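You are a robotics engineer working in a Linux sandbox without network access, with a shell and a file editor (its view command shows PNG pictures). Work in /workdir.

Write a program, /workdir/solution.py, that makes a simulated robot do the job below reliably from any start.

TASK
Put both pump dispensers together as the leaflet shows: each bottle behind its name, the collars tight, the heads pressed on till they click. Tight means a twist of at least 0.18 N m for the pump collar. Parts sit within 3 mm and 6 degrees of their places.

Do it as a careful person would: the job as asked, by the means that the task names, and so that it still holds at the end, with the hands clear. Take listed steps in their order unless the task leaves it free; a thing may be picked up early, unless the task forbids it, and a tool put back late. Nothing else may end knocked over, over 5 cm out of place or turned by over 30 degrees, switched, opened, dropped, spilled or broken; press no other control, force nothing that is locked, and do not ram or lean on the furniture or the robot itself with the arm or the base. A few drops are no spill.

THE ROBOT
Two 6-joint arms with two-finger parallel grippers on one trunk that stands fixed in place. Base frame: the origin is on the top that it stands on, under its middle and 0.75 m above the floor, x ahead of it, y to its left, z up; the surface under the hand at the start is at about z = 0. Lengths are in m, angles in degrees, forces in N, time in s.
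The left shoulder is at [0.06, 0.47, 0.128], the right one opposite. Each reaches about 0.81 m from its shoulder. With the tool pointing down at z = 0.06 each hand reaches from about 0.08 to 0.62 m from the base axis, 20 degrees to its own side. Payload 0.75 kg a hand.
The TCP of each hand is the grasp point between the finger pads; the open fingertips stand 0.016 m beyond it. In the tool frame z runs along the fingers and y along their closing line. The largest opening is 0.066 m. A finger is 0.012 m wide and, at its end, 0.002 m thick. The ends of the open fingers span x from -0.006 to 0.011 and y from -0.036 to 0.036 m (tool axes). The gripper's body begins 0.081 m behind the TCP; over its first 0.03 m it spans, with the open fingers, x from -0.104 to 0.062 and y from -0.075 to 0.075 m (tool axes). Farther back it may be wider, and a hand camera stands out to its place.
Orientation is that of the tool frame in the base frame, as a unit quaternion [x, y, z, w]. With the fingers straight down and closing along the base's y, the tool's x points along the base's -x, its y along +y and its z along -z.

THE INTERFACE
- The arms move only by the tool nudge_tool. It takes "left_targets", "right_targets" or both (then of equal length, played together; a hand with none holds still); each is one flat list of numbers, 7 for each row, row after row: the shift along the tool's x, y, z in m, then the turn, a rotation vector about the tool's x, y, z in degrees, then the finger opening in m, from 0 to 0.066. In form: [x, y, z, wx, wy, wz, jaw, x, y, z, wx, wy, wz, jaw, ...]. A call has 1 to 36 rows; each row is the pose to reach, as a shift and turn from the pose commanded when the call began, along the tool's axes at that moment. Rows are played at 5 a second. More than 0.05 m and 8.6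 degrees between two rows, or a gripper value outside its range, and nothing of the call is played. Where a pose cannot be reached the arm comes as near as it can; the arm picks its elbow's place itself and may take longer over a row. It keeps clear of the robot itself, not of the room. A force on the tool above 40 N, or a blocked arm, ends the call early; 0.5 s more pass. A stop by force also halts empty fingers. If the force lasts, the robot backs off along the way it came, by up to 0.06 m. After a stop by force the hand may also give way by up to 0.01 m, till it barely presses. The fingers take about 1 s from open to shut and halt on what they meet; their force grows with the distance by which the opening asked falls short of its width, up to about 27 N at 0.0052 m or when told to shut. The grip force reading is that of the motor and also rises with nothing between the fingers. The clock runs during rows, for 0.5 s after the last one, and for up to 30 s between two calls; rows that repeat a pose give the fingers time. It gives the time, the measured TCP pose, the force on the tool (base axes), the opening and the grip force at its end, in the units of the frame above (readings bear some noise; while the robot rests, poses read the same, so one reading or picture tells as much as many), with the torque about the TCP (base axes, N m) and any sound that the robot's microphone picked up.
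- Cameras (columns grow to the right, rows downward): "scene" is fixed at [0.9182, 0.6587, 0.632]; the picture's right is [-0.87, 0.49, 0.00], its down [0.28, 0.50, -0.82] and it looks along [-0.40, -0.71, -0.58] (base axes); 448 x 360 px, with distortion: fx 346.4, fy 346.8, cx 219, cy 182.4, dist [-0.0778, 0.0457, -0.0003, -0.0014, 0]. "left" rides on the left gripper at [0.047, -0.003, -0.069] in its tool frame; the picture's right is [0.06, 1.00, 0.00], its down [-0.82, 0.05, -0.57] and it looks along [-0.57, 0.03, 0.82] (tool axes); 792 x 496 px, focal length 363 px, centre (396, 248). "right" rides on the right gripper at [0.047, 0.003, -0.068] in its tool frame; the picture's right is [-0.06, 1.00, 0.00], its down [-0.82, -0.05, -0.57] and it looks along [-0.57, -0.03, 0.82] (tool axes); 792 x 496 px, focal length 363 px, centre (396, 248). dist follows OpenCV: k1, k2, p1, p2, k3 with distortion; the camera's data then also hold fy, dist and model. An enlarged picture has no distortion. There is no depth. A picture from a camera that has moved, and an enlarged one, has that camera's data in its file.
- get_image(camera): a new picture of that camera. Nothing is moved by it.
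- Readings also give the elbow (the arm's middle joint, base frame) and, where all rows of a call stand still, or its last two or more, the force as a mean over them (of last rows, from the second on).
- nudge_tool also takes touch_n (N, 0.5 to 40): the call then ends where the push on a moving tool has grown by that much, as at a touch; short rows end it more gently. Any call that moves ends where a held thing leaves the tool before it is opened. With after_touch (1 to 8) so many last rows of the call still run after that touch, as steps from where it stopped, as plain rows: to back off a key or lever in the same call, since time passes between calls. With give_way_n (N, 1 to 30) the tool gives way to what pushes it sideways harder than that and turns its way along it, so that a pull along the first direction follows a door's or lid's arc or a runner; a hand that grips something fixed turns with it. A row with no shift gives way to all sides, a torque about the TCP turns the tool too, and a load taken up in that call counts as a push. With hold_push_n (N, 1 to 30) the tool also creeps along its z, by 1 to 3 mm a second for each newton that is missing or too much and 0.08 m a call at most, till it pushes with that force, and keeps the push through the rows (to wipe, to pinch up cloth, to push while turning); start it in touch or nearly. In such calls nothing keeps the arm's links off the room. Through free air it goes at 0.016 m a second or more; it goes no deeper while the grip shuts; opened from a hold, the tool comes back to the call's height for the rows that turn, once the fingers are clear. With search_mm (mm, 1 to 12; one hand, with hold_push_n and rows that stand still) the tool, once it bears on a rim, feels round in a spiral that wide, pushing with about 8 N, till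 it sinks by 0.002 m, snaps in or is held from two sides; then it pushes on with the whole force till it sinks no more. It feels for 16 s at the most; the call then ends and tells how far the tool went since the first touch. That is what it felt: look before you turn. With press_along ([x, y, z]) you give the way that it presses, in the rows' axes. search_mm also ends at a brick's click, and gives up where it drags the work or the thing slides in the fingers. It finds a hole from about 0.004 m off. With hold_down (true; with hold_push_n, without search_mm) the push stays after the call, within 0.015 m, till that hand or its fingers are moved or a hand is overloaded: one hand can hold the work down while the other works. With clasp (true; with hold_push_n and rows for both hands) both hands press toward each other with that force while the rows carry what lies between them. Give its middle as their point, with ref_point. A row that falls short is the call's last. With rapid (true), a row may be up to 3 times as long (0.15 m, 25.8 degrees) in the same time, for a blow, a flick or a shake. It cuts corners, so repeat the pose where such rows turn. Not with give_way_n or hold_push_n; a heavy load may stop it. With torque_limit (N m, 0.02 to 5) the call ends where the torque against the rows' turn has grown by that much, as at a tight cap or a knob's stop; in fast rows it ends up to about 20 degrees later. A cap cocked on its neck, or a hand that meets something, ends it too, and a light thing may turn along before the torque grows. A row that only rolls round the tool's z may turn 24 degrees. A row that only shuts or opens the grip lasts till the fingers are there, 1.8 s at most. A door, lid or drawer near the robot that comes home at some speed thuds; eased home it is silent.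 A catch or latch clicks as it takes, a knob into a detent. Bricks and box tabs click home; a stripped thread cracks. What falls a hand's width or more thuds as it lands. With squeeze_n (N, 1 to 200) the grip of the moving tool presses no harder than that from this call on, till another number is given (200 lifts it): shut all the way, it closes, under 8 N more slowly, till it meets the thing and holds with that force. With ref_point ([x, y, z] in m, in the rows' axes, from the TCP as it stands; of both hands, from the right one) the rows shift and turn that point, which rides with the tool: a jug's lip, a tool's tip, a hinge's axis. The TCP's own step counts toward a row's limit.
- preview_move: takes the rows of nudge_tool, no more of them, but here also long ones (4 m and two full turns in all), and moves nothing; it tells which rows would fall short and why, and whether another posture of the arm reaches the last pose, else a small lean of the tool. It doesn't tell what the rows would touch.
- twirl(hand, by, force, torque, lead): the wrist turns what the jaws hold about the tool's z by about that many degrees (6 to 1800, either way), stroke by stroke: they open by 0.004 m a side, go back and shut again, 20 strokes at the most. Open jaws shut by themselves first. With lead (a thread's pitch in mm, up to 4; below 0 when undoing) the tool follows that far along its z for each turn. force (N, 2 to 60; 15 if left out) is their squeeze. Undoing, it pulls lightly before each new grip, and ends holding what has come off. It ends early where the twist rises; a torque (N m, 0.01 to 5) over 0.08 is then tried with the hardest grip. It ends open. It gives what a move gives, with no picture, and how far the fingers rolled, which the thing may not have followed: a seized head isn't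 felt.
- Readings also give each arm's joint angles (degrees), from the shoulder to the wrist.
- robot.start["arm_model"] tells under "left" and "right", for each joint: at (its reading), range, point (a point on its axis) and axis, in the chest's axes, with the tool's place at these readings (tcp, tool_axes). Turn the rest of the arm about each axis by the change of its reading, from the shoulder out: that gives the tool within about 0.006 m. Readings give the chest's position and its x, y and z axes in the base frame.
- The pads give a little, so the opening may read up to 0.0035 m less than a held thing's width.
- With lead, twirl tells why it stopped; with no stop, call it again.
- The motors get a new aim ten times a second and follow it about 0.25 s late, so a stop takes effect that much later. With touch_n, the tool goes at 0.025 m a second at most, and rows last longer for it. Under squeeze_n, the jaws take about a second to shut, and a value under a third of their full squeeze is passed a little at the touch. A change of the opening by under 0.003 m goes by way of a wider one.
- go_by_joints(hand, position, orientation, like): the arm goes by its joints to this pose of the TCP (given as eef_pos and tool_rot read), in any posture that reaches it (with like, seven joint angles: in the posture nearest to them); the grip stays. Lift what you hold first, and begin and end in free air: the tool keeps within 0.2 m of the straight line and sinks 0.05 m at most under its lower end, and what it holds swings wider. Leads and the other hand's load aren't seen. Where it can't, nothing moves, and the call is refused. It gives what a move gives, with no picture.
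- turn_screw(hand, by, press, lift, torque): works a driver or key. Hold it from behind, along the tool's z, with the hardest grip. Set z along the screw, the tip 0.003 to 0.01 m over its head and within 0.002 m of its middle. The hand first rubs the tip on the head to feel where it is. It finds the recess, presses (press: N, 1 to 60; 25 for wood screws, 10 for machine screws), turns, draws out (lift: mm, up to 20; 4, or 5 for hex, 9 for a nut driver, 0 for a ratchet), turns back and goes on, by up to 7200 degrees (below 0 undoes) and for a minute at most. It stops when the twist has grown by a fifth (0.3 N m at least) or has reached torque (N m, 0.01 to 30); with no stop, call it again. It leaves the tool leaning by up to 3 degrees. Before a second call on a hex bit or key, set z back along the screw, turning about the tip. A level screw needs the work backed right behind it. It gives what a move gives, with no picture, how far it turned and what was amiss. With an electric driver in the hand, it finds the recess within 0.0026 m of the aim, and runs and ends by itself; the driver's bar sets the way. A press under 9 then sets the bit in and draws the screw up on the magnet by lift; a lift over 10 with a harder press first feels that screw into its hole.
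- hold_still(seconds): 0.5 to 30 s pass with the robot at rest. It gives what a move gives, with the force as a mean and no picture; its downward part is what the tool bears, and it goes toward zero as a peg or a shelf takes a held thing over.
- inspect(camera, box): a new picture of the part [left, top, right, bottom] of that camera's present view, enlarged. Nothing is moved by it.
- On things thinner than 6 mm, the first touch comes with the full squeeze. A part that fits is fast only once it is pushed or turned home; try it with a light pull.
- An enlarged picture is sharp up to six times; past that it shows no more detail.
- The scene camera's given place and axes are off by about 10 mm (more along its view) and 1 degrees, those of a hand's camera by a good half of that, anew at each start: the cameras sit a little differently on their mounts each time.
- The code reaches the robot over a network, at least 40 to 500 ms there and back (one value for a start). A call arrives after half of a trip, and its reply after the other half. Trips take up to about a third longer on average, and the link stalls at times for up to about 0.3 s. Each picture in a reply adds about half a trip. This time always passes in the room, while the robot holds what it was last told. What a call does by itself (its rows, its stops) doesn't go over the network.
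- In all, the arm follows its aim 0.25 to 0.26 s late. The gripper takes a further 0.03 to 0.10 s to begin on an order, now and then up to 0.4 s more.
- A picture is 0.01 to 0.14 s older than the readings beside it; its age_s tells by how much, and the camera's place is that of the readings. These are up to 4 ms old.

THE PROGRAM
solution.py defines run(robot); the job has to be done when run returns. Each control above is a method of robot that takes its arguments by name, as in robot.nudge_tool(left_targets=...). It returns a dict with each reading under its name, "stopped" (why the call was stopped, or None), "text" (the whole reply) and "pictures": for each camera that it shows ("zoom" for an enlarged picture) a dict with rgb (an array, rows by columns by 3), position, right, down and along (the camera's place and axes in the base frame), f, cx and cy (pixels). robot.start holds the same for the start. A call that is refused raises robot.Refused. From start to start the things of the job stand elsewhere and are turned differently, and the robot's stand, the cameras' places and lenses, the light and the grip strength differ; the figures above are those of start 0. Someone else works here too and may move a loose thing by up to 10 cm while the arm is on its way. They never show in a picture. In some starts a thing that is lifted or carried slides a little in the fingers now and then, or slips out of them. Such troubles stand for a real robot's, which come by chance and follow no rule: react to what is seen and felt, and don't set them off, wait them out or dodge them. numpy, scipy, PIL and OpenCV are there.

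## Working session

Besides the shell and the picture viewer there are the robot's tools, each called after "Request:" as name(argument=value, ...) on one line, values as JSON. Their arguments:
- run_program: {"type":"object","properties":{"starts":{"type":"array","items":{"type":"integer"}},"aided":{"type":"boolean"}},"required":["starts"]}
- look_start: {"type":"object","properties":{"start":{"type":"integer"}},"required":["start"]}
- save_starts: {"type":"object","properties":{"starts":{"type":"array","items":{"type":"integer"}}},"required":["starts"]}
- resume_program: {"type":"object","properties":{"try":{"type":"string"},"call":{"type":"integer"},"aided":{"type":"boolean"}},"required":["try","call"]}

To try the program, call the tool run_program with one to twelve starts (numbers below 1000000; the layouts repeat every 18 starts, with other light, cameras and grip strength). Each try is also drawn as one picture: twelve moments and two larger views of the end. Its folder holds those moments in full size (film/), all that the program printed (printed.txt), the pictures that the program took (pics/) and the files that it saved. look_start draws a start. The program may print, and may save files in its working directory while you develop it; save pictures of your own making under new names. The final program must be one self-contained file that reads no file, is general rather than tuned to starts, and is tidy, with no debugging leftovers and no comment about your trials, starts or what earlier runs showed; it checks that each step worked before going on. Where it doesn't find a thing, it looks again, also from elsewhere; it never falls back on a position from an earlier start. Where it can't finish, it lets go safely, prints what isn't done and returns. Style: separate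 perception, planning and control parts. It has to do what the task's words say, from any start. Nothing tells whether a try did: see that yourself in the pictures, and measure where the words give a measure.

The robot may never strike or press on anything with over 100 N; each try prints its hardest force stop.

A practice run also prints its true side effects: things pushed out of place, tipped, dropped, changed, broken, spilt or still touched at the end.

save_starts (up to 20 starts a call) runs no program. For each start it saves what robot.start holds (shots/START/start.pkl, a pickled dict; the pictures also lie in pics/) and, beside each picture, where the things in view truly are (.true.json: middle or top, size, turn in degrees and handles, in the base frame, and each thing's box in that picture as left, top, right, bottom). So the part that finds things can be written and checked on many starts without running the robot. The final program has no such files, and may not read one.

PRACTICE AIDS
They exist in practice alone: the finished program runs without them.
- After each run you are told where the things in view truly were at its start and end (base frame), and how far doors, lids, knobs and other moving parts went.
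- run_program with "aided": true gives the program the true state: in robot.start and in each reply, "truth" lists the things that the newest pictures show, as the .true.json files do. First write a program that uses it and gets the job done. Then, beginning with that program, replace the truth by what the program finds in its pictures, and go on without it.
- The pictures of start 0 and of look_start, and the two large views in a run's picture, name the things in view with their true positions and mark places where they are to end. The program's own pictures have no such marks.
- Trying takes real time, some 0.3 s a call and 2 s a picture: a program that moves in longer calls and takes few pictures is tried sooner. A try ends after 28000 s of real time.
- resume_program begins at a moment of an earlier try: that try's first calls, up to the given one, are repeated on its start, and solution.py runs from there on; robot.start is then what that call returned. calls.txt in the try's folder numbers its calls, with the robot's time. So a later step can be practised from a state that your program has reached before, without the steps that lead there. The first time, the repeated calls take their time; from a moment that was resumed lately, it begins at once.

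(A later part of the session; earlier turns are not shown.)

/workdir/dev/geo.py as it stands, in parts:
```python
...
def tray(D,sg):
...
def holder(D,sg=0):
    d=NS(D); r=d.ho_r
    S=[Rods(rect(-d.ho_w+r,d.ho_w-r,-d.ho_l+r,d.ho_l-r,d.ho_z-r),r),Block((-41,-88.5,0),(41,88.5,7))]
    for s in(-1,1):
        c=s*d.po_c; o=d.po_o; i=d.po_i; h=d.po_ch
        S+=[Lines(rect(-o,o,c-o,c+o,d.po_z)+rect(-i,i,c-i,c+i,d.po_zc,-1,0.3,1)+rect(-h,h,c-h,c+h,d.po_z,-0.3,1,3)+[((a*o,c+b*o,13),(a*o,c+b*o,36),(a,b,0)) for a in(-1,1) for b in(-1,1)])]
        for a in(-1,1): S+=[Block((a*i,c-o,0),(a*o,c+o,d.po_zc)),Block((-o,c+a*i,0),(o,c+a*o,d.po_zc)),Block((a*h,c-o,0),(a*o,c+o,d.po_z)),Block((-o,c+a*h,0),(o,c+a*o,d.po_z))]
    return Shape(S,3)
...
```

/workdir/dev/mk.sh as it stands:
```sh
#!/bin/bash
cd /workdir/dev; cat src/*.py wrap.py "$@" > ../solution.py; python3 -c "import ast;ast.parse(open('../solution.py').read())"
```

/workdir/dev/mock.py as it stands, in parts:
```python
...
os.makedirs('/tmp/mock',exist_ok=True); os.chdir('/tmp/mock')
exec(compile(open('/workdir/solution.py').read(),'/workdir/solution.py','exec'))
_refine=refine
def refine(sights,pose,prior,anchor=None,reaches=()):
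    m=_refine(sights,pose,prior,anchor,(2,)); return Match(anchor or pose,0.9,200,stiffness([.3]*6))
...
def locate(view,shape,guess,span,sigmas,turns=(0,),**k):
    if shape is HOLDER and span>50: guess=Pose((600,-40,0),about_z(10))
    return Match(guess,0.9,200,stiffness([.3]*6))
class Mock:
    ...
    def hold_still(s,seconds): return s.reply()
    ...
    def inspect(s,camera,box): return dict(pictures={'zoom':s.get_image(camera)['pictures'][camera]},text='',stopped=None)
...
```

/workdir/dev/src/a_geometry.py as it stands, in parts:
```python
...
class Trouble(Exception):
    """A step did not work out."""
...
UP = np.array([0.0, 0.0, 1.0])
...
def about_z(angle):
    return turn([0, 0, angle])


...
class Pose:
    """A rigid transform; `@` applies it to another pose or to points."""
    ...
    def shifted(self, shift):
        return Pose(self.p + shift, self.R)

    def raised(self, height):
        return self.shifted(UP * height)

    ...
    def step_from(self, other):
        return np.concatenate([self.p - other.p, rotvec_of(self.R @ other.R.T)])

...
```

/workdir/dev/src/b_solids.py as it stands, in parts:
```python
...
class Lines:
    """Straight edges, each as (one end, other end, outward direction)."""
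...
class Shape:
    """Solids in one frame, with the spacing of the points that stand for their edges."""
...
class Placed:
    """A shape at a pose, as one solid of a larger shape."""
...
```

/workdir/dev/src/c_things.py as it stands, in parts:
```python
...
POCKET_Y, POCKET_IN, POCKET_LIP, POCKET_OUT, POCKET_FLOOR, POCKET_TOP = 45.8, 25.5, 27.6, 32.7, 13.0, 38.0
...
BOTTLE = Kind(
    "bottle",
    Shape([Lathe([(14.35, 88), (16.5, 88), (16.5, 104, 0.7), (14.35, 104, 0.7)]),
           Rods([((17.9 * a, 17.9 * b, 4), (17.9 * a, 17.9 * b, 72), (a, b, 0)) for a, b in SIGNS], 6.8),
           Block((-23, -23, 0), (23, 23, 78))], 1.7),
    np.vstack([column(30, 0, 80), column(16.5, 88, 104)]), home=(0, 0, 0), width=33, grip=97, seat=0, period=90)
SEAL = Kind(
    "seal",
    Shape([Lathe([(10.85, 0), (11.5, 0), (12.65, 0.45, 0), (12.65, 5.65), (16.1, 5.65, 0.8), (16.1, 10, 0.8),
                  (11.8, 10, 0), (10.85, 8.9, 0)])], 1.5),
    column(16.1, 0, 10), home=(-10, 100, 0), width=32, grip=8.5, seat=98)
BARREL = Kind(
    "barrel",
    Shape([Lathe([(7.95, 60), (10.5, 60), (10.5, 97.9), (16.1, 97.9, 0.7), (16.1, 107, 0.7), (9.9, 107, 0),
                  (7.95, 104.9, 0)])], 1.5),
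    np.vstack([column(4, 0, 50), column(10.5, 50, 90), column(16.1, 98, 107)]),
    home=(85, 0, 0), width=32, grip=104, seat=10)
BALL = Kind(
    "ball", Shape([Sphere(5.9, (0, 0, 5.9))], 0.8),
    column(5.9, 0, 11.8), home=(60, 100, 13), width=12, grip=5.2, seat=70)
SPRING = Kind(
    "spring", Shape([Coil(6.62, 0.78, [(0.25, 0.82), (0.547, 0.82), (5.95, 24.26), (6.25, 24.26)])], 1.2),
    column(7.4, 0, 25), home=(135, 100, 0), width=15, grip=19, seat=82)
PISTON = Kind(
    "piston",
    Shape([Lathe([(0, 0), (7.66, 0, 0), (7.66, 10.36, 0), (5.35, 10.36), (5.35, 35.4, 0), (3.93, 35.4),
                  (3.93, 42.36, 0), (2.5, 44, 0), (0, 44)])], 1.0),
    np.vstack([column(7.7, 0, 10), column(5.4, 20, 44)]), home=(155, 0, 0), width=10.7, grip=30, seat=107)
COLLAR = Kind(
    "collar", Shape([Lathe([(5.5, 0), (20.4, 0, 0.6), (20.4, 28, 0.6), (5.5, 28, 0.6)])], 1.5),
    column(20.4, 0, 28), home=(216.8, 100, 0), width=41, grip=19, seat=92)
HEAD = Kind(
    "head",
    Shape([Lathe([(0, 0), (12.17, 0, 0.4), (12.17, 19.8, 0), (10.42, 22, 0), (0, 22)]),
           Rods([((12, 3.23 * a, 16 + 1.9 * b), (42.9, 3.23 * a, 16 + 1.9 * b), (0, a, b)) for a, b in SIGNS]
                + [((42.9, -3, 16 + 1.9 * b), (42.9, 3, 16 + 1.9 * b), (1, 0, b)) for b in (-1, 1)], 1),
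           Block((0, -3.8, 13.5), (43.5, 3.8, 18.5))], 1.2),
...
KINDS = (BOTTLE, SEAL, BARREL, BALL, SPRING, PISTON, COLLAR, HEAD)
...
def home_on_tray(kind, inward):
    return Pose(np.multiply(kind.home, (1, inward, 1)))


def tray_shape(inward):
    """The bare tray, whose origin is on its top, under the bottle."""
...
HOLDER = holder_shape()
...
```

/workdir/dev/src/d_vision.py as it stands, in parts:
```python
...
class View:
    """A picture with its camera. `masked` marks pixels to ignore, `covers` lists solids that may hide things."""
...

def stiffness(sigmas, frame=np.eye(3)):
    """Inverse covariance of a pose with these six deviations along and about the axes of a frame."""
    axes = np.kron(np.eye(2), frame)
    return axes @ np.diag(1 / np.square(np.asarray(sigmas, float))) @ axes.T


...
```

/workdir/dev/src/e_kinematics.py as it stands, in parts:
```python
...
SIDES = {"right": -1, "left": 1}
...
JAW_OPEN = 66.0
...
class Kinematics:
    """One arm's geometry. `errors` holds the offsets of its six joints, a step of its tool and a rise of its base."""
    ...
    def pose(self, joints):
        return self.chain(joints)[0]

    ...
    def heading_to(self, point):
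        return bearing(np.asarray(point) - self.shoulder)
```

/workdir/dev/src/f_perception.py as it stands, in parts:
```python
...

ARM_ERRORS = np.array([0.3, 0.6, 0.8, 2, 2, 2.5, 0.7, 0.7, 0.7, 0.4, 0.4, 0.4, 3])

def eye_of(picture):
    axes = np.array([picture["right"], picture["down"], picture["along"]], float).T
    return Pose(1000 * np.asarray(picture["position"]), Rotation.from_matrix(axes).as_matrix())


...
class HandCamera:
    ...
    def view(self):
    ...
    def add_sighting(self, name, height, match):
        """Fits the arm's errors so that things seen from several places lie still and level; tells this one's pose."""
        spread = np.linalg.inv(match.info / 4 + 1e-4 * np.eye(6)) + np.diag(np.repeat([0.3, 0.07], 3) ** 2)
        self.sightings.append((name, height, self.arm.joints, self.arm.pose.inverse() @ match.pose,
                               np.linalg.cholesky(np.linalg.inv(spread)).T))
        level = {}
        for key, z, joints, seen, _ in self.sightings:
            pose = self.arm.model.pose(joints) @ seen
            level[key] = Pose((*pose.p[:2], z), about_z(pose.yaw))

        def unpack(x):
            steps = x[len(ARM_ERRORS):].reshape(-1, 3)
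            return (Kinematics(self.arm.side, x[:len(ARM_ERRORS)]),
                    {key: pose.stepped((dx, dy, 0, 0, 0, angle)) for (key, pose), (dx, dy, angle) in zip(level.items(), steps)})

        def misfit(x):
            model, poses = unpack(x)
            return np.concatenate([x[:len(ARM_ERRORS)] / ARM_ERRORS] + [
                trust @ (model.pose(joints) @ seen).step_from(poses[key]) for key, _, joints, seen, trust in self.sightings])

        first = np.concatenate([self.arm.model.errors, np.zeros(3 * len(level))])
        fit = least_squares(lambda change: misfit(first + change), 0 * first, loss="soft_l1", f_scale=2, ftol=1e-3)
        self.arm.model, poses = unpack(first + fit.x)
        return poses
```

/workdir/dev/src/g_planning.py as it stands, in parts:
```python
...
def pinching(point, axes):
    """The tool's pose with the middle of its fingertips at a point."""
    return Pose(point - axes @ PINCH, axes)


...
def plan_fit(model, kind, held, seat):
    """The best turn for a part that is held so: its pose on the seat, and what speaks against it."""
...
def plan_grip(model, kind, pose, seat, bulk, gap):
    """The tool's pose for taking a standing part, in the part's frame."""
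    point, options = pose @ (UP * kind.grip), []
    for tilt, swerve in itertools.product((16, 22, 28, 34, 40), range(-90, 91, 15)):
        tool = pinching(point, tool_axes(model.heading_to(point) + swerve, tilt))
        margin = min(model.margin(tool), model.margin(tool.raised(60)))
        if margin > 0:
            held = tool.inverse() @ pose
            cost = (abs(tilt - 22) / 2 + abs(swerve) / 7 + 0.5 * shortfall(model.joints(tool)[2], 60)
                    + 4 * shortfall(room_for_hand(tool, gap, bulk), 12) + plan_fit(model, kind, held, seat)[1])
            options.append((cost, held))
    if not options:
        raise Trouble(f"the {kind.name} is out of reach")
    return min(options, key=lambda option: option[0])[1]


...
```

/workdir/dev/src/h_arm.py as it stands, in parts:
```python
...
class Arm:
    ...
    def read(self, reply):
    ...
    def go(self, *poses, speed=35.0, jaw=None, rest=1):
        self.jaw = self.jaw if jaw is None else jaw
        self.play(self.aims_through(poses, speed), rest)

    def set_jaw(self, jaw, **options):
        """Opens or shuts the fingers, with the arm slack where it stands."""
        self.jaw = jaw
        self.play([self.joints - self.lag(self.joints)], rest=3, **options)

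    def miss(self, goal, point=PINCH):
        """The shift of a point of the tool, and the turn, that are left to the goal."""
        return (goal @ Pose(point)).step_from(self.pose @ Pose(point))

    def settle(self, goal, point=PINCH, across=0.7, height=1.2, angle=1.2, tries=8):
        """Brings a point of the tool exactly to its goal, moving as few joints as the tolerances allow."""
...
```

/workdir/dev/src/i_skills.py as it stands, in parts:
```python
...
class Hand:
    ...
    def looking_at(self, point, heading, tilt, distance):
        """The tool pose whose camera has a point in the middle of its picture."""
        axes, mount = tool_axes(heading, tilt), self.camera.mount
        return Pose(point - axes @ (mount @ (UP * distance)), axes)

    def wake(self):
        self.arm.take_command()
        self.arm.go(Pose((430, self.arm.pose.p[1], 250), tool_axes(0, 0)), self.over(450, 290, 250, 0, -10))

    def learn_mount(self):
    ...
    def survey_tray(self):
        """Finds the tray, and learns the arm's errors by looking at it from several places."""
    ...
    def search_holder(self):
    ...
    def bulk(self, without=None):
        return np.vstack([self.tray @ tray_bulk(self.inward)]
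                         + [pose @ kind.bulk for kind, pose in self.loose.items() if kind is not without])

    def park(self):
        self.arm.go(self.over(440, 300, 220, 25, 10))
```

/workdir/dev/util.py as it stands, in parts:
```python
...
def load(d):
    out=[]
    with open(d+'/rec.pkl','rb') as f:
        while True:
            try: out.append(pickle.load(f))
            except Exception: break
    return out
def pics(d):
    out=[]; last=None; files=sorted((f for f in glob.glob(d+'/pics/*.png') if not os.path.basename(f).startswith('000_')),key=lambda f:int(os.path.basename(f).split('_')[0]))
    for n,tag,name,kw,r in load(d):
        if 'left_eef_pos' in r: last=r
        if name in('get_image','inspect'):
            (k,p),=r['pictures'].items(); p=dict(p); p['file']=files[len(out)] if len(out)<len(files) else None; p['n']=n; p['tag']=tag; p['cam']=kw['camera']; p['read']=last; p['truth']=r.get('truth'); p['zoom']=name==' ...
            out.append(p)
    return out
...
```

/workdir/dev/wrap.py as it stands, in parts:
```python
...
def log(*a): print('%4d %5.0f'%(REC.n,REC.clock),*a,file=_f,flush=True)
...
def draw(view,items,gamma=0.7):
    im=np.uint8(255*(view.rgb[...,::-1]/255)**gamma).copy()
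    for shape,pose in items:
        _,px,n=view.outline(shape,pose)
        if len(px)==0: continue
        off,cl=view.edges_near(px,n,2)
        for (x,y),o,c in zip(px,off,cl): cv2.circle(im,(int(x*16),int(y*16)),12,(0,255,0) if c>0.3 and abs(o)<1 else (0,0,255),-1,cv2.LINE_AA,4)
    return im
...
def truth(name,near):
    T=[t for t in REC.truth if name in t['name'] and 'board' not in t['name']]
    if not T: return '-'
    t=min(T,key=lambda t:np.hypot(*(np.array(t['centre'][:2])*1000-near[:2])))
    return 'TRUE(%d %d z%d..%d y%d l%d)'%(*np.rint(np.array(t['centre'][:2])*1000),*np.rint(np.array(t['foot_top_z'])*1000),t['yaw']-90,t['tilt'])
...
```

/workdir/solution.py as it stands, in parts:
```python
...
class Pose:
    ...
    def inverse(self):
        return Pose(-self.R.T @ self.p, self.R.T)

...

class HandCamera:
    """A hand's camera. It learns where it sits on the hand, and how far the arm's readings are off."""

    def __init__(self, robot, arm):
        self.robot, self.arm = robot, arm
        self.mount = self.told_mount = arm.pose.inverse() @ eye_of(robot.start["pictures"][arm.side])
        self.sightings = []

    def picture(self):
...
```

View /tmp/a.png

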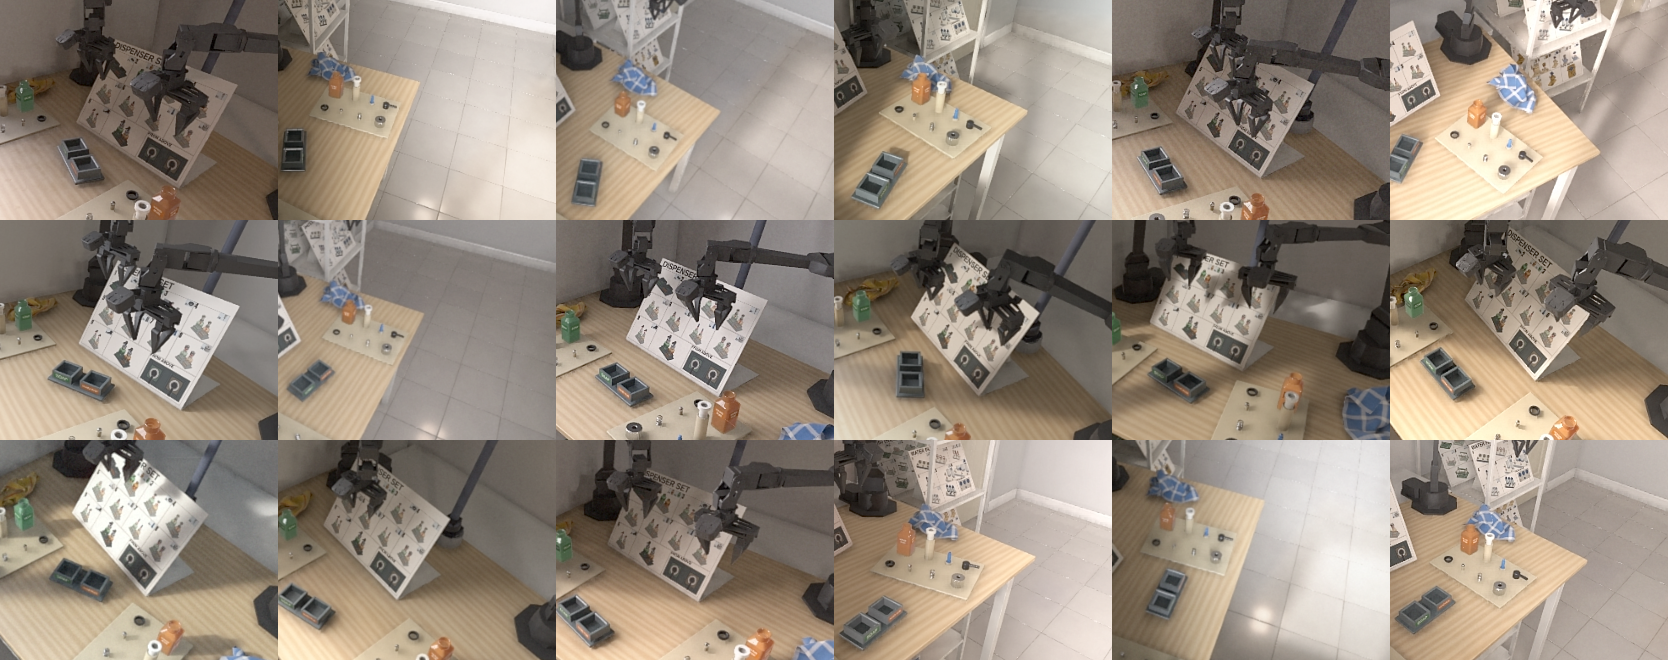

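```bash
cd /workdir/dev; cat > lib.py <<'E'
import os; os.environ['OMP_NUM_THREADS']=os.environ['OPENBLAS_NUM_THREADS']='1'
import sys,json; sys.path.insert(0,'/workdir/dev')
from util import *
exec(''.join(open(f).read() for f in sorted(glob.glob('/workdir/dev/src/*.py'))))
np.set_printoptions(precision=2,suppress=True,linewidth=200)
def P(p): return '(%.1f %.1f %.1f y%.1f l%.1f)'%(*p.p,p.yaw,p.lean)
E
cat > /tmp/t.py <<'E'
import sys; sys.path.insert(0,'/workdir/dev')
from lib import *
L=Shape([Lines([((96,-210,0),(96,210,0),(1,0,0)),((0,-210,265),(0,210,265),(0,0,1))]+[((96,y,0),(0,y,265),(0,y,0)) for y in(-210,210)])],10)
ims=[]
for i in range(18):
    s=pickle.load(open(f'/workdir/shots/{i}/start.pkl','rb')); p=dict(s['pictures']['scene'])
    K=np.array([[p['f'],0,p['cx']-.5],[0,p.get('fy',p['f']),p['cy']-.5],[0,0,1]]); K2=K.copy(); K2[1,1]=p['f']
    p['rgb']=cv2.undistort(np.asarray(p['rgb']),K,np.array(p.get('dist',[0]*5),float),None,K2)
    v=View(p,eye_of(p)); m=locate(v,L,Pose((200,0,0)),170,(20,20,10,1,1,5),range(-24,25,3),step=6,keep=5)
    T=m.pose@np.array([(0,-210,265),(0,210,265),(96,-210,0),(96,210,0)]); print(i,P(m.pose),'%.2f'%m.score,T[:,:2].round().tolist())
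E
python3 /tmp/t.py
```

```text
0 (198.7 13.4 -10.2 y8.5 l1.1) 0.56 [[228.0, -189.0], [167.0, 226.0], [325.0, -180.0], [263.0, 235.0]]
1 (175.5 -95.9 -15.0 y-2.6 l1.5) 0.52 [[159.0, -307.0], [178.0, 112.0], [262.0, -310.0], [281.0, 110.0]]
2 (186.5 -21.9 -26.2 y5.3 l0.6) 0.53 [[206.0, -234.0], [168.0, 184.0], [302.0, -222.0], [263.0, 196.0]]
3 (170.3 51.9 -27.6 y6.5 l1.8) 0.51 [[196.0, -165.0], [148.0, 252.0], [289.0, -146.0], [242.0, 271.0]]
4 (215.1 -59.4 6.2 y8.6 l0.8) 0.47 [[244.0, -265.0], [181.0, 151.0], [342.0, -253.0], [279.0, 163.0]]
5 (171.9 9.5 -34.8 y12.1 l1.4) 0.55 [[220.0, -191.0], [131.0, 220.0], [310.0, -176.0], [222.0, 235.0]]
6 (174.0 5.4 -24.4 y11.0 l1.0) 0.49 [[213.0, -196.0], [133.0, 216.0], [308.0, -182.0], [228.0, 230.0]]
7 (183.9 27.7 -33.0 y-14.3 l2.1) 0.66 [[133.0, -185.0], [237.0, 221.0], [225.0, -199.0], [329.0, 207.0]]
8 (200.6 3.6 17.0 y-4.1 l0.8) 0.53 [[184.0, -203.0], [214.0, 216.0], [281.0, -213.0], [311.0, 206.0]]
9 (199.6 -95.0 -20.1 y4.5 l1.6) 0.50 [[219.0, -297.0], [186.0, 121.0], [312.0, -297.0], [279.0, 122.0]]
10 (169.6 -56.8 -26.5 y-14.1 l0.6) 0.51 [[119.0, -263.0], [221.0, 144.0], [212.0, -284.0], [314.0, 124.0]]
11 (194.6 -66.3 3.5 y-9.0 l0.5) 0.52 [[160.0, -272.0], [226.0, 143.0], [257.0, -289.0], [322.0, 126.0]]
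12 (190.7 -51.6 -0.3 y-8.9 l0.5) 0.50 [[159.0, -257.0], [225.0, 158.0], [253.0, -274.0], [318.0, 141.0]]
13 (251.1 -125.5 -24.6 y-1.8 l1.2) 0.46 [[250.0, -335.0], [263.0, 85.0], [340.0, -338.0], [354.0, 81.0]]
14 (197.0 -28.2 -27.8 y-6.7 l0.3) 0.56 [[172.0, -235.0], [221.0, 182.0], [268.0, -248.0], [317.0, 169.0]]
15 (177.3 -43.8 4.0 y11.8 l2.3) 0.55 [[216.0, -259.0], [130.0, 152.0], [314.0, -230.0], [228.0, 181.0]]
16 (223.0 -93.2 -34.0 y-6.0 l2.2) 0.62 [[193.0, -308.0], [237.0, 110.0], [296.0, -312.0], [340.0, 105.0]]
17 (212.9 -60.5 -0.3 y-6.8 l0.8) 0.67 [[184.0, -269.0], [234.0, 148.0], [283.0, -280.0], [333.0, 137.0]]
```

```bash
cd /workdir/dev; cat > replay.py <<'E'
# replays a recorded run through its own (or another) solution.py; returns its globals
import os; os.environ['OMP_NUM_THREADS']=os.environ['OPENBLAS_NUM_THREADS']='1'
import sys; sys.path.insert(0,'/workdir/dev')
from util import *
class End(BaseException): pass
class Replay:
    class Refused(Exception): pass
    def __init__(s,d,stop=None):
        s.R=load(d); s.files={p['n']:p['file'] for p in pics(d)}; s.start=dict(s.R[0][4]); s.i=1; s.stop=stop or len(s.R)
        s.start['pictures']={k:dict(v,rgb=cv2.imread(f'{d}/pics/000_{k}.png')[...,::-1]) for k,v in s.start['pictures'].items()}
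    def __getattr__(s,name):
        def f(**kw):
            if s.i>=s.stop: raise End()
            n,tag,nm,k,r=s.R[s.i]; s.i+=1
            if nm!=name: raise End(f'diverged at {n}: {nm} vs {name}')
            return dict(r,pictures={k:dict(v,rgb=cv2.imread(s.files[n])[...,::-1]) for k,v in r['pictures'].items()})
        return f
def replay(d,hook=None,src=None,stop=None):
    d=os.path.abspath(d); G={'__name__':'__main__'}; cwd=os.getcwd(); os.makedirs('/tmp/replay',exist_ok=True); os.chdir('/tmp/replay')
    exec(compile(open(src or d+'/solution.py').read(),'solution.py','exec'),G)
    if hook: hook(G)
    G['run'](Replay(d,stop)); os.chdir(cwd); return G
E
cat > /tmp/t.py <<'E'
import sys; sys.path.insert(0,'/workdir/dev')
from replay import *
out=[]
for d in sorted(glob.glob('/workdir/runs/01[12]*')):
    def hook(G):
        f=G['HandCamera'].add_sighting; loc=G['locate']; cur={}
        def g(s,name,h,m):
            r=f(s,name,h,m); cur['c']=s; x=s.sightings[-1]; out.append((d,s.arm.side,name,x[2],x[3].p,x[3].R,x[4],G['REC'].truth)); return r
        def l(v,sh,*a,**k):
            m=loc(v,sh,*a,**k)
            if sh is G['HOLDER'] and m.score>.72:
                s=cur['c']; x=s.arm.pose.inverse()@m.pose; sp=np.linalg.inv(m.info/4+1e-4*np.eye(6))+np.diag(np.repeat([.3,.07],3)**2)
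                out.append((d,s.arm.side,'holder',s.arm.joints,x.p,x.R,np.linalg.cholesky(np.linalg.inv(sp)).T,G['REC'].truth))
            return m
        G['HandCamera'].add_sighting=g; G['locate']=l
    replay(d,hook)
pickle.dump(out,open('/tmp/sight.pkl','wb')); print([(o[0][-8:],o[1],o[2]) for o in out])
E
python3 /tmp/t.py | cut -c1-1500
```

```text
turn
    return cv2.Rodrigues(np.radians(np.asarray(rotvec, float)))[0]
           ~~~~~~~~~~~~~^^^^^^^^^^^^^^^^^^^^^^^^^^^^^^^^^^^^^^^
cv2.error: OpenCV(4.12.0) /io/opencv/modules/calib3d/src/calibration_base.cpp:131: error: (-2:Unspecified error) in function 'void cv::Rodrigues(cv::InputArray, cv::OutputArray, cv::OutputArray)'
> Input matrix must be 1x3 or 3x1 for a rotation vector, or 3x3 for a rotation matrix:
>     '((srcSz == Size(3, 1) || srcSz == Size(1, 3)) && srccn == 1) || (srcSz == Size(1, 1) && srccn == 3) || (srcSz == Size(3, 3) && srccn == 1)'
> where
>     'srcSz' is [1 x 4]


turn
    return cv2.Rodrigues(np.radians(np.asarray(rotvec, float)))[0]
           ~~~~~~~~~~~~~^^^^^^^^^^^^^^^^^^^^^^^^^^^^^^^^^^^^^^^
cv2.error: OpenCV(4.12.0) /io/opencv/modules/calib3d/src/calibration_base.cpp:131: error: (-2:Unspecified error) in function 'void cv::Rodrigues(cv::InputArray, cv::OutputArray, cv::OutputArray)'
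> Input matrix must be 1x3 or 3x1 for a rotation vector, or 3x3 for a rotation matrix:
>     '((srcSz == Size(3, 1) || srcSz == Size(1, 3)) && srccn == 1) || (srcSz == Size(1, 1) && srccn == 3) || (srcSz == Size(3, 3) && srccn == 1)'
> where
>     'srcSz' is [1 x 4]


turn
    return cv2.Rodrigues(np.radians(np.asarray(rotvec, float)))[0]
           ~~~~~~~~~~~~~^^^^^^^^^^^^^^^^^^^^^^^^^^^^^^^^^^^^^^^
cv2.error: OpenCV(4.12.0) /io/opencv/modules/calib3d/src/calibration_base.cpp:131: error: (-2:Unspecified error) in function 'void cv::Rodrigues(cv::InputArray, cv::OutputArray, cv::OutputArray)'
> Input matrix must be 1x3 or 3x1 for a rotation vector, or 3x3 for a rotation matrix:
>     '((srcSz == Size(3, 1) || srcSz == Size(1, 3)) && srccn == 1) || (srcSz == Size(1, 1) && srccn == 3) || (srcSz == Size(3, 3) && srccn == 1)'
> where
>     'srcSz' is [1 x 4]


[('_start16', 'right', 'tray'), ('_start16', 'right', 'tray'), ('_start16', 'right', 'tray'), ('_start16', 'right', 'tray'), ('_start16', 'right', 'holder'), ('_start16', 'left', 'tray'), ('_start16', 'left', 'tray'), ('_start16', 'left', 'tray'), ('_start16', 'left', 'tray'), ('_start16', 'left', 'holder'), ('2_start3', 'right', 'tray'), ('2_start3', 'right', 'tray'), ('2_start3', 'right', 'tray'), ('2_start3', 'right', 'tray'), ('2_start3', 'right', 'holder'), ('2_start3', 'left', 'tray'), ('2_start3', 'left', 'tray'), ('2_start3', 'left', 'tray'), ('2_start3', 'left', 'tray'), ('2_start3', 'left', 'holder')]
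```

```bash
cd /workdir/dev; cat > /tmp/t.py <<'E'
import sys; sys.path.insert(0,'/workdir/dev')
from lib import *
S=pickle.load(open('/tmp/sight.pkl','rb'))
def true_poses(rows,side):
    T=[t for r in rows for t in r[7]]; A=[];B=[]
    for k in KINDS[:-1]:
        t=[t for t in T if k.name in t['name'] and 'board' not in t['name'] and t['centre'][1]*SIDES[side]>0]
        if t: A.append(home_on_tray(k,-SIDES[side]).p[:2]); B.append(np.array(t[0]['centre'][:2])*1000)
    A=np.c_[A,np.zeros(len(A))]; f=least_squares(lambda x:((Pose((x[0],x[1],0),about_z(x[2]))@A)[:,:2]-B).ravel(),[440,300*SIDES[side],0]).x
    h=[t for t in T if 'holder' in t['name']][0]
    return {'tray':Pose((f[0],f[1],8),about_z(f[2])),'holder':Pose((h['centre'][0]*1000,h['centre'][1]*1000,0),about_z(h['yaw']-90))}
for key in dict.fromkeys((s[0],s[1]) for s in S):
    rows=[s for s in S if s[:2]==key]; side=key[1]; T=true_poses(rows,side); print(key)
    for r in rows:
        true=T[r[2]]@Pose(r[4],r[5]).inverse(); nom=Kinematics(side).pose(r[3]); e=true.step_from(nom); print('  ',r[3].round(),'base',e,'tool',nom.R.T@e[:3],nom.R.T@e[3:])
    for nm,sig in (('joints',[3]*6+[.01]*7),('joints+tool',[3]*6+[3,3,3,3,3,3,3]),('tool',[.01]*6+[5]*7)):
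        sig=np.array(sig)
        def res(x): K=Kinematics(side,x); return np.concatenate([x/sig]+[(K.pose(r[3])@Pose(r[4],r[5])).step_from(T[r[2]])/[.7,.7,.7,.2,.2,.3] for r in rows])
        f=least_squares(res,np.zeros(13)); print('  ',nm,'%.1f'%(2*f.cost),f.x)
E
python3 /tmp/t.py | cut -c1-200
```

```text
('/workdir/runs/012_start16', 'right')
   [ 23.  22.  56.   4. 112.  24.] base [-0.06 -0.03 -0.67 -3.72 -1.75 -0.19] tool [-0.06 -0.03  0.67] [ 3.63 -1.74  0.85]
   [28. 28. 59.  4. 93. 57.] base [ 0.86  0.35 -1.54 -3.65 -1.96  0.34] tool [-0.68  0.66  1.53] [ 2.26 -3.47 -0.34]
   [ 20.  -2. 101.   3.  66.   5.] base [ 0.64 -1.12 -0.79 -3.38 -1.51  1.26] tool [-0.15 -1.3   0.77] [ 3.21 -0.52 -2.18]
   [ 12.  23.  62.  -0.  98. -54.] base [ 0.78 -0.78  0.71 -3.74 -0.77  0.26] tool [ 0.42 -0.99 -0.74] [ 2.24  3.11 -0.03]
   [ 44.  52.  20.   4. 116.  19.] base [-0.41  2.92 -3.85 -2.88 -2.77 -1.23] tool [-1.57  2.7   3.72] [ 3.59 -1.17  1.79]
   joints 34.5 [ 1.54  0.32 -0.33 -3.94  0.06  1.11 -0.    0.   -0.   -0.   -0.    0.    0.  ]
   joints+tool 24.9 [ 1.47  0.53 -0.3  -3.97  0.06  0.56  0.27  0.84 -0.86 -0.07 -0.27  0.56  0.87]
   tool 1380.2 [-0.03  0.   -0.   -0.05 -0.   -0.   -0.63 -0.91 -4.68  3.03 -0.62 -0.67 -5.52]
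('/workdir/runs/012_start16', 'left')
   [-23.  22.  56.  -4. 111. -24.] base [-0.23  1.7   0.82  1.72  0.79 -0.85] tool [ 0.37  1.7  -0.78] [-1.84  0.8   0.54]
   [-33.  28.  57.  -1.  93. -62.] base [ 0.7   2.18 -0.4   2.05  0.45 -1.01] tool [-1.69  1.56  0.34] [-2.01 -0.58  1.01]
   [-27.  -3. 101.   2.  66. -14.] base [ 0.4   2.42 -1.43  2.03  0.51 -1.08] tool [0.55 2.49 1.24] [-1.49  1.02  1.51]
   [-18.  20.  66.   3.  95.  46.] base [ 0.11  2.35  0.95  1.73  1.13 -1.02] tool [ 2.12  1.13 -0.82] [0.2  2.05 1.05]
   [-45.  56.  11.  -2. 119. -20.] base [-0.5   5.02 -2.7   1.72  0.25 -1.02] tool [2.23 4.29 3.07] [-1.56  0.94  0.85]
   joints 20.1 [-0.24  0.87 -1.25  1.31  1.82  0.92 -0.   -0.   -0.    0.   -0.    0.    0.  ]
   joints+tool 16.0 [-0.15  1.07 -1.17  1.28  1.68  0.48  0.61 -0.68 -1.46 -0.03 -0.15  0.48  0.57]
   tool 467.2 [ 0.02  0.01  0.02  0.02  0.02  0.    0.4   2.45  1.69 -1.32  0.9   1.42  1.89]
('/workdir/runs/012_start3', 'right')
   [ 23.  22.  56.   4. 111.  24.] base [ 1.71  3.21  4.28  3.67 -0.77 -0.16] tool [-0.93  3.22 -4.51] [-3.64 -0.77 -0.49]
   [31. 32. 55. -3. 95. 61.] base [-2.48  4.41  0.29  3.81 -1.2  -0.51] tool [ 4.39  2.48 -0.54] [-3.88  0.96  0.55]
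   [23.  2. 98. -5. 67.  8.] base [-2.96  3.38  1.94  3.81 -1.72 -0.83] tool [ 1.35  3.95 -2.55] [-2.87 -2.67  1.67]
   [ 16.  26.  61.  -7.  99. -49.] base [-1.54  2.33 -1.6   3.65 -1.8  -0.29] tool [-1.7   2.38  1.35] [ 0.02 -4.07  0.27]
   [ 44.  52.  22.  -3. 119.  19.] base [-4.88  5.61 -0.71  4.44 -0.72 -0.41] tool [2.08 7.16 0.27] [-3.8  -2.44  0.02]
   joints 145.8 [-0.62 -1.79  2.41  2.82 -3.19 -0.03  0.   -0.    0.   -0.   -0.   -0.   -0.  ]
   joints+tool 107.3 [-0.61 -1.42  1.08  2.76 -2.14 -0.04  2.24 -0.48  1.76 -0.18 -0.32 -0.04 -2.65]
   tool 1469.4 [  0.03  -0.02  -0.03   0.03  -0.03   0.     2.22   3.8  -11.83  -2.79  -1.85   0.7  -11.97]
('/workdir/runs/012_start3', 'left')
   [-23.  22.  56.  -4. 112. -24.] base [-0.88 -1.79  1.08 -0.73 -0.2  -1.59] tool [ 1.06 -1.79 -0.91] [ 0.44 -0.2   1.69]
   [-27.  24.  68.   1.  89. -57.] base [-0.54 -1.33  0.05 -0.73 -0.3  -1.49] tool [ 1.13 -0.88 -0.07] [0.79 0.08 1.48]
   [-18.  -3. 105.   1.  63.  -5.] base [-0.96 -0.43  0.61 -0.17 -0.43 -1.3 ] tool [ 0.65 -0.64 -0.8 ] [ 0.39 -0.47  1.24]
   [-10.  21.  69.   4.  94.  53.] base [-0.06  0.85  0.44 -0.54 -0.13 -1.63] tool [ 0.82  0.32 -0.36] [-0.04 -0.53  1.64]
   [-45.  52.  20.   0. 117. -21.] base [ 1.01  0.26 -0.92 -1.01  0.14 -2.15] tool [-0.95  0.58  0.83] [ 0.66 -0.41  2.25]
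   joints 24.1 [ 0.11 -0.29  0.38 -0.47 -0.49  1.76  0.   -0.    0.    0.    0.    0.    0.  ]
   joints+tool 13.4 [ 0.14 -0.12  0.39 -0.42 -0.74  0.88  1.36 -0.35 -0.1   0.06  0.08  0.88  1.38]
   tool 60.8 [-0.   -0.   -0.01 -0.   -0.01  0.    0.61 -0.83 -1.42  0.46 -0.24  1.63 -1.35]
```

```bash
cd /workdir/dev
python3 - <<'E'
import re
def sub(f,a,b):
    s=open(f).read(); assert a in s,(f,a); open(f,'w').write(s.replace(a,b))
sub('src/f_perception.py','np.array([0.3, 0.6, 0.8, 2, 2, 2.5, 0.7, 0.7, 0.7, 0.4, 0.4, 0.4, 3])','np.array([1.5, 1.2, 1.5, 3, 3, 2.5, 1, 1, 1, 0.4, 0.4, 0.4, 2])')
sub('src/f_perception.py','''            return np.concatenate([x[:len(ARM_ERRORS)] / ARM_ERRORS] + [
                trust @ (model.pose(joints) @ seen).step_from(poses[key]) for key, _, joints, seen, trust in self.sightings])
''','''            rows = [x[:len(ARM_ERRORS)] / ARM_ERRORS]
            for (key, _, joints, seen, trust), told in zip(self.sightings, places):
                tool = model.pose(joints)
                rows += [trust @ (tool @ seen).step_from(poses[key]), (tool.p - told) / 6]
            return np.concatenate(rows)
''')
sub('src/f_perception.py','''        level = {}
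''','''        level, places = {}, [self.arm.nominal.pose(sighting[2]).p for sighting in self.sightings]
''')
sub('src/d_vision.py','''def stiffness(sigmas, frame=np.eye(3)):
    """Inverse covariance of a pose with these six deviations along and about the axes of a frame."""
    axes = np.kron(np.eye(2), frame)
    return axes @ np.diag(1 / np.square(np.asarray(sigmas, float))) @ axes.T
''','''def stiffness(sigmas, frame=np.eye(3), pivot=(0, 0, 0)):
    """Inverse covariance of a pose, from six deviations along and about a frame's axes at a pivot off its origin."""
    lever = np.eye(6)
    lever[:3, 3:] = np.radians(np.cross(np.eye(3), pivot)).T
    root = np.kron(np.eye(2), frame.T) @ lever / np.reshape(sigmas, (6, 1))
    return root.T @ root
''')
sub('src/g_planning.py',"""The tool's pose for taking a standing part, in the part's frame.""","""How to take a standing part: its pose in the tool's frame.""")
E
cat > ed.py <<'E'
def sub(f,a,b):
    f=f if f.startswith('/') else '/workdir/dev/'+f
    s=open(f).read(); assert s.count(a)==1,(f,s.count(a),a); open(f,'w').write(s.replace(a,b))
E
cat > y_base.py <<'E'
ENTRY={BOTTLE:25,SEAL:6,BARREL:42,BALL:47,SPRING:35,PISTON:11,COLLAR:36,HEAD:10}
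RELEASE={BOTTLE:-1,SEAL:0.5,BARREL:0,BALL:48.5,SPRING:22.5,PISTON:1,COLLAR:4,HEAD:0}
HOST={SEAL:BOTTLE,BARREL:SEAL,BALL:BARREL,SPRING:BARREL,PISTON:BARREL,COLLAR:BARREL,HEAD:COLLAR}
def save(view,items,name):
    cv2.imwrite('v%04d_%s.jpg'%(REC.n-1,name),draw(view,items),[cv2.IMWRITE_JPEG_QUALITY,92])
def scene_zoom(point,name,half=32):
    p=REC.start['pictures']['scene']; e=eye_of(p); l=(point-e.p)@e.R; u=np.array([p['cx'],p['cy']])+p['f']*l[:2]/l[2]
    r=REC.inspect(camera='scene',box=[int(u[0]-half*1.25),int(u[1]-half),int(u[0]+half*1.25),int(u[1]+half)])
    cv2.imwrite('z%04d_%s.jpg'%(REC.n-1,name),np.asarray(r['pictures']['zoom']['rgb'])[...,::-1])
def C(kind,pose): return '[c %.1f %.1f z%.1f y%.1f l%.1f]'%(*(pose@(UP*kind.height/2))[:2],pose.p[2],pose.yaw,pose.lean)
class Worker(Hand):
    def __init__(s,*a): super().__init__(*a); s.fitted={}; s.pocket=Pose((0,-s.inward*POCKET_Y,POCKET_FLOOR))
    def travel(s,goal,below=0,jaw=None):
        top=max([s.bulk()[:,2].max()]+[p.p[2]+k.height for k,p in s.fitted.items()])
        s.arm.go(*[Pose((*p.p[:2],max(p.p[2],top+35+below)),p.R) for p in (s.arm.pose,goal)],goal,jaw=jaw,rest=2)
    def study_holder(s):
        for swerve,tilt,dist in((0,22,260),(-20,8,220),(15,30,330)):
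            pt=s.holder.p; s.arm.go(s.looking_at(pt+UP*60,s.arm.model.heading_to(pt)+swerve*s.inward,tilt,dist),rest=2)
            v=s.camera.view(); m=locate(v,HOLDER,s.holder,18,(10,10,5,2,2,3),(-2,0,2),step=2,keep=2)
            if m.score>.5: r=s.camera.add_sighting('holder',0,m); s.holder,s.tray=r['holder'],r['tray']
            log('holder',P(m.pose),'%.2f'%m.score,P(s.holder),truth('holder',pt),s.arm.model.errors)
        s.loose={kind:s.tray@home_on_tray(kind,s.inward) for kind in KINDS}
    def spot(s,kind,span):
        v=s.camera.view(); v.covers=[Placed(tray_shape(s.inward),s.tray)]+[Placed(k.shape,p) for k,p in s.loose.items() if k is not kind]
        turns=range(0,360,30) if kind is SPRING else (-6,0,6) if kind.period else (0,)
        m=locate(v,kind.shape,s.loose[kind],span,(6,6,2,1,1,15 if kind is SPRING else 4),turns)
        log('spot',kind.name,C(kind,m.pose),'sc %.2f n %d'%(m.score,m.count),'moved',m.pose.p-s.loose[kind].p,truth(kind.name,m.pose.p)); save(v,[(kind.shape,m.pose)],'spot_'+kind.name)
        if m.score<.25: raise Trouble('lost '+kind.name)
        s.loose[kind]=m.pose; return m.pose
    def seat(s,kind):
        if kind is BOTTLE: return s.holder@s.pocket
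        host=HOST[kind]; top=s.holder@s.fitted[host]@(UP*host.height)
        return Pose(top+UP*(kind.seat-host.seat-host.height),about_z(s.holder.yaw))
    def take(s,kind):
        a=s.arm; gap=min(JAW_OPEN,kind.width+26); pose=s.loose[kind]
        held=plan_grip(a.model,kind,pose,s.seat(kind),s.bulk(kind),gap); axes=(pose@held.inverse()).R
        grip=lambda pose:pinching(pose@(UP*kind.grip),axes)
        log('TAKE',s.side,kind.name,a.model.joints(grip(pose)),'tilt %.0f'%(180-grip(pose).lean))
        s.travel(grip(pose).raised(40),jaw=gap); pose=s.spot(kind,12)
        a.go(grip(pose).raised(2),speed=15); pose=s.spot(kind,4)
        n=REC.n; ok=a.settle(grip(pose),across=1.0,height=0.9,angle=1.5); log('settle',ok,REC.n-n,a.miss(grip(pose)))
        a.set_jaw(0,squeeze_n=SQUEEZE); a.read(REC.hold_still(seconds=0.5)); log('gap %.1f'%a.gap,REC.last[s.side+'_gripper_force'],a.miss(grip(pose)))
        held=a.pose.inverse()@pose; s.held=held.shifted((0,-(held@(UP*kind.grip))[1],0))
        if abs(a.gap-kind.width)>5: raise Trouble('missed')
        del s.loose[kind]
        a.go(a.pose.raised(90 if kind is BARREL else 25),speed=10); s.in_hand(s.camera.view(),kind)
        if kind in ZOOM: scene_zoom(a.pose.p-UP*(10+kind.height/2),'held_'+kind.name)
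    def in_hand(s,v,kind):
        g=s.arm.pose@s.held; m=refine([(v,kind.shape)],g,stiffness((1,.4,1,1,3,2),s.arm.pose.R,g.R[:,2]*kind.grip),reaches=(7,5,3.5,2.5,2,1.5))
        h=s.arm.pose.inverse()@m.pose; at=Pose(UP*kind.grip)
        log('  held',kind.name,'grip at',(h@at).p,'chg',(h@at).step_from(s.held@at),'sc %.2f n %d'%(m.score,m.count),C(kind,m.pose),truth(kind.name,m.pose.p)); s.held=h
        save(v,[(kind.shape,m.pose)],'held_'+kind.name); return m
    def stack(s): return Shape([HOLDER]+[Placed(k.shape,p) for k,p in s.fitted.items() if k not in (BALL,SPRING)],2.5)
    def sight(s,v,kind,span):
        m=locate(v,s.stack(),s.holder,span,(6,6,2,.7,.7,2)) if span else refine([(v,s.stack())],s.holder,stiffness((1,1,.7,.3,.3,.5)))
        log('  stack',P(m.pose),'sc %.2f n %d'%(m.score,m.count),truth('holder',m.pose.p)); s.holder=m.pose
        if kind in HOST:
            host=HOST[kind]; g=s.holder@s.fitted[host]; m=refine([(v,host.shape)],g,stiffness((1.5,1.5,.5,.7,.7,1),pivot=UP*host.height),reaches=(6,4,3,2,1.5))
            log('  host',host.name,C(host,m.pose),'chg',m.pose@(UP*host.height)-g@(UP*host.height),'sc %.2f n %d'%(m.score,m.count),truth(host.name,m.pose.p)); s.fitted[host]=s.holder.inverse()@m.pose
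        save(v,[(s.stack(),s.holder)],'seat_'+kind.name)
    def align(s,kind):
        a=s.arm; goal=plan_fit(a.model,kind,s.held,s.seat(kind))[0]; twist=s.seat(kind).inverse()@goal
        tool=lambda h:(s.seat(kind)@twist).raised(h)@s.held.inverse()
        top=max([POCKET_TOP]+[p.p[2]+k.height for k,p in s.fitted.items()]); clear=top-goal.p[2]
        s.travel(tool(clear+(8 if kind is BARREL else 22)),kind.grip)
        for span,h in((10,clear+3),(0,ENTRY[kind]+3),(0,ENTRY[kind]+3))[:3 if clear>ENTRY[kind]+8 else 2]:
            v=s.camera.view(); m=s.in_hand(v,kind); v.covers=[Placed(kind.shape,m.pose)]; s.sight(v,kind,span); log('  seat',s.seat(kind).p)
            if a.miss(tool(h),s.held.p)[2]<-5: a.go(tool(h),speed=12)
        n=REC.n; ok=a.settle(tool(h),s.held@(UP*(58 if kind is BARREL else 0))); log('  settle',ok,REC.n-n,a.miss(tool(h),s.held.p))
        return tool
    def fit(s,kind):
        a=s.arm; tool=s.align(kind)
        for h in dict.fromkeys((max(ENTRY[kind]-4,RELEASE[kind]),RELEASE[kind])):
            a.go(tool(h),speed=4); log('  down',h,a.miss(tool(h),s.held.p),a.force)
        s.in_hand(s.camera.view(),kind); s.leave(kind)
    def leave(s,kind):
        a=s.arm; a.set_jaw(min(JAW_OPEN,kind.width+16)); a.go(a.pose.raised(30),speed=15,rest=2)
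        s.fitted[kind]=s.holder.inverse()@s.seat(kind); v=s.camera.view(); g=s.seat(kind)
        v.covers=[Placed(k.shape,s.holder@p) for k,p in s.fitted.items() if k is not kind]
        m=refine([(v,kind.shape)],g,stiffness((2,2,2,2,2,2)),reaches=(7,5,3,2,1.5)); save(v,[(kind.shape,m.pose)],'done_'+kind.name)
        log('DONE',kind.name,C(kind,m.pose),'sc %.2f n %d'%(m.score,m.count),truth(kind.name,g.p),'bottle',truth('bottle',g.p))
        if m.count>30 and m.score>.4: s.fitted[kind]=s.holder.inverse()@m.pose
SQUEEZE=14; ZOOM=()
E
cat > x6.py <<'E'
ZOOM=(BARREL,)
def main(robot):
    H={s:Worker(robot,s) for s in SIDES}
    for h in H.values(): h.wake()
    for h in H.values():
        try:
            h.learn_mount(); h.survey_tray(); h.search_holder(); h.study_holder()
            for kind in KINDS[:6]: h.take(kind); h.fit(kind)
        except Trouble as e: log('TROUBLE',e)
        h.arm.go(h.arm.pose.raised(60)); h.park()
    scene_zoom(h.holder.p+UP*90,'end',45)
E
./mk.sh y_base.py x6.py; time python3 mock.py 0 | cut -c1-200
```

```text
                       ^^^^^^^^^^^^^^^^^^^^^^^^^^^^^^^^^^^^^^^^^^^^^^^^^^^^^^^^^^^^^^^^^^^^^^^^
AssertionError: [10.43 13.78 21.87  7.31  2.38 -4.21]

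    self.play([before + change - self.lag(before + change, ways) + urge], rest=1)
    ~~~~~~~~~^^^^^^^^^^^^^^^^^^^^^^^^^^^^^^^^^^^^^^^^^^^^^^^^^^^^^^^^^^^^^^^^^^^^
  File "/workdir/solution.py", line 935, in play
    reply = self.robot.nudge_tool(**{f"{self.side}_targets": np.ravel(rows).tolist()}, **options)
  File "/workdir/solution.py", line 1093, in f
    r=getattr(s.robot,name)(**kw); s.put(name,kw,r); return r
  File "/workdir/dev/mock.py", line 34, in nudge_tool
    p=c@Pose(x[:3]*1000,turn(x[3:6])); d=p.step_from(s.cmd[h]); assert np.linalg.norm(d[:3])<50 and np.linalg.norm(d[3:])<8.6 and 0<=x[6]<=.066,d
                                                                       ^^^^^^^^^^^^^^^^^^^^^^^^^^^^^^^^^^^^^^^^^^^^^^^^^^^^^^^^^^^^^^^^^^^^^^^^
AssertionError: [10.43 13.78 21.87  7.31  2.38 -4.21]

 191   213 cpu 5.046242173

real	0m5.104s
user	0m4.792s
sys	0m0.320s
```

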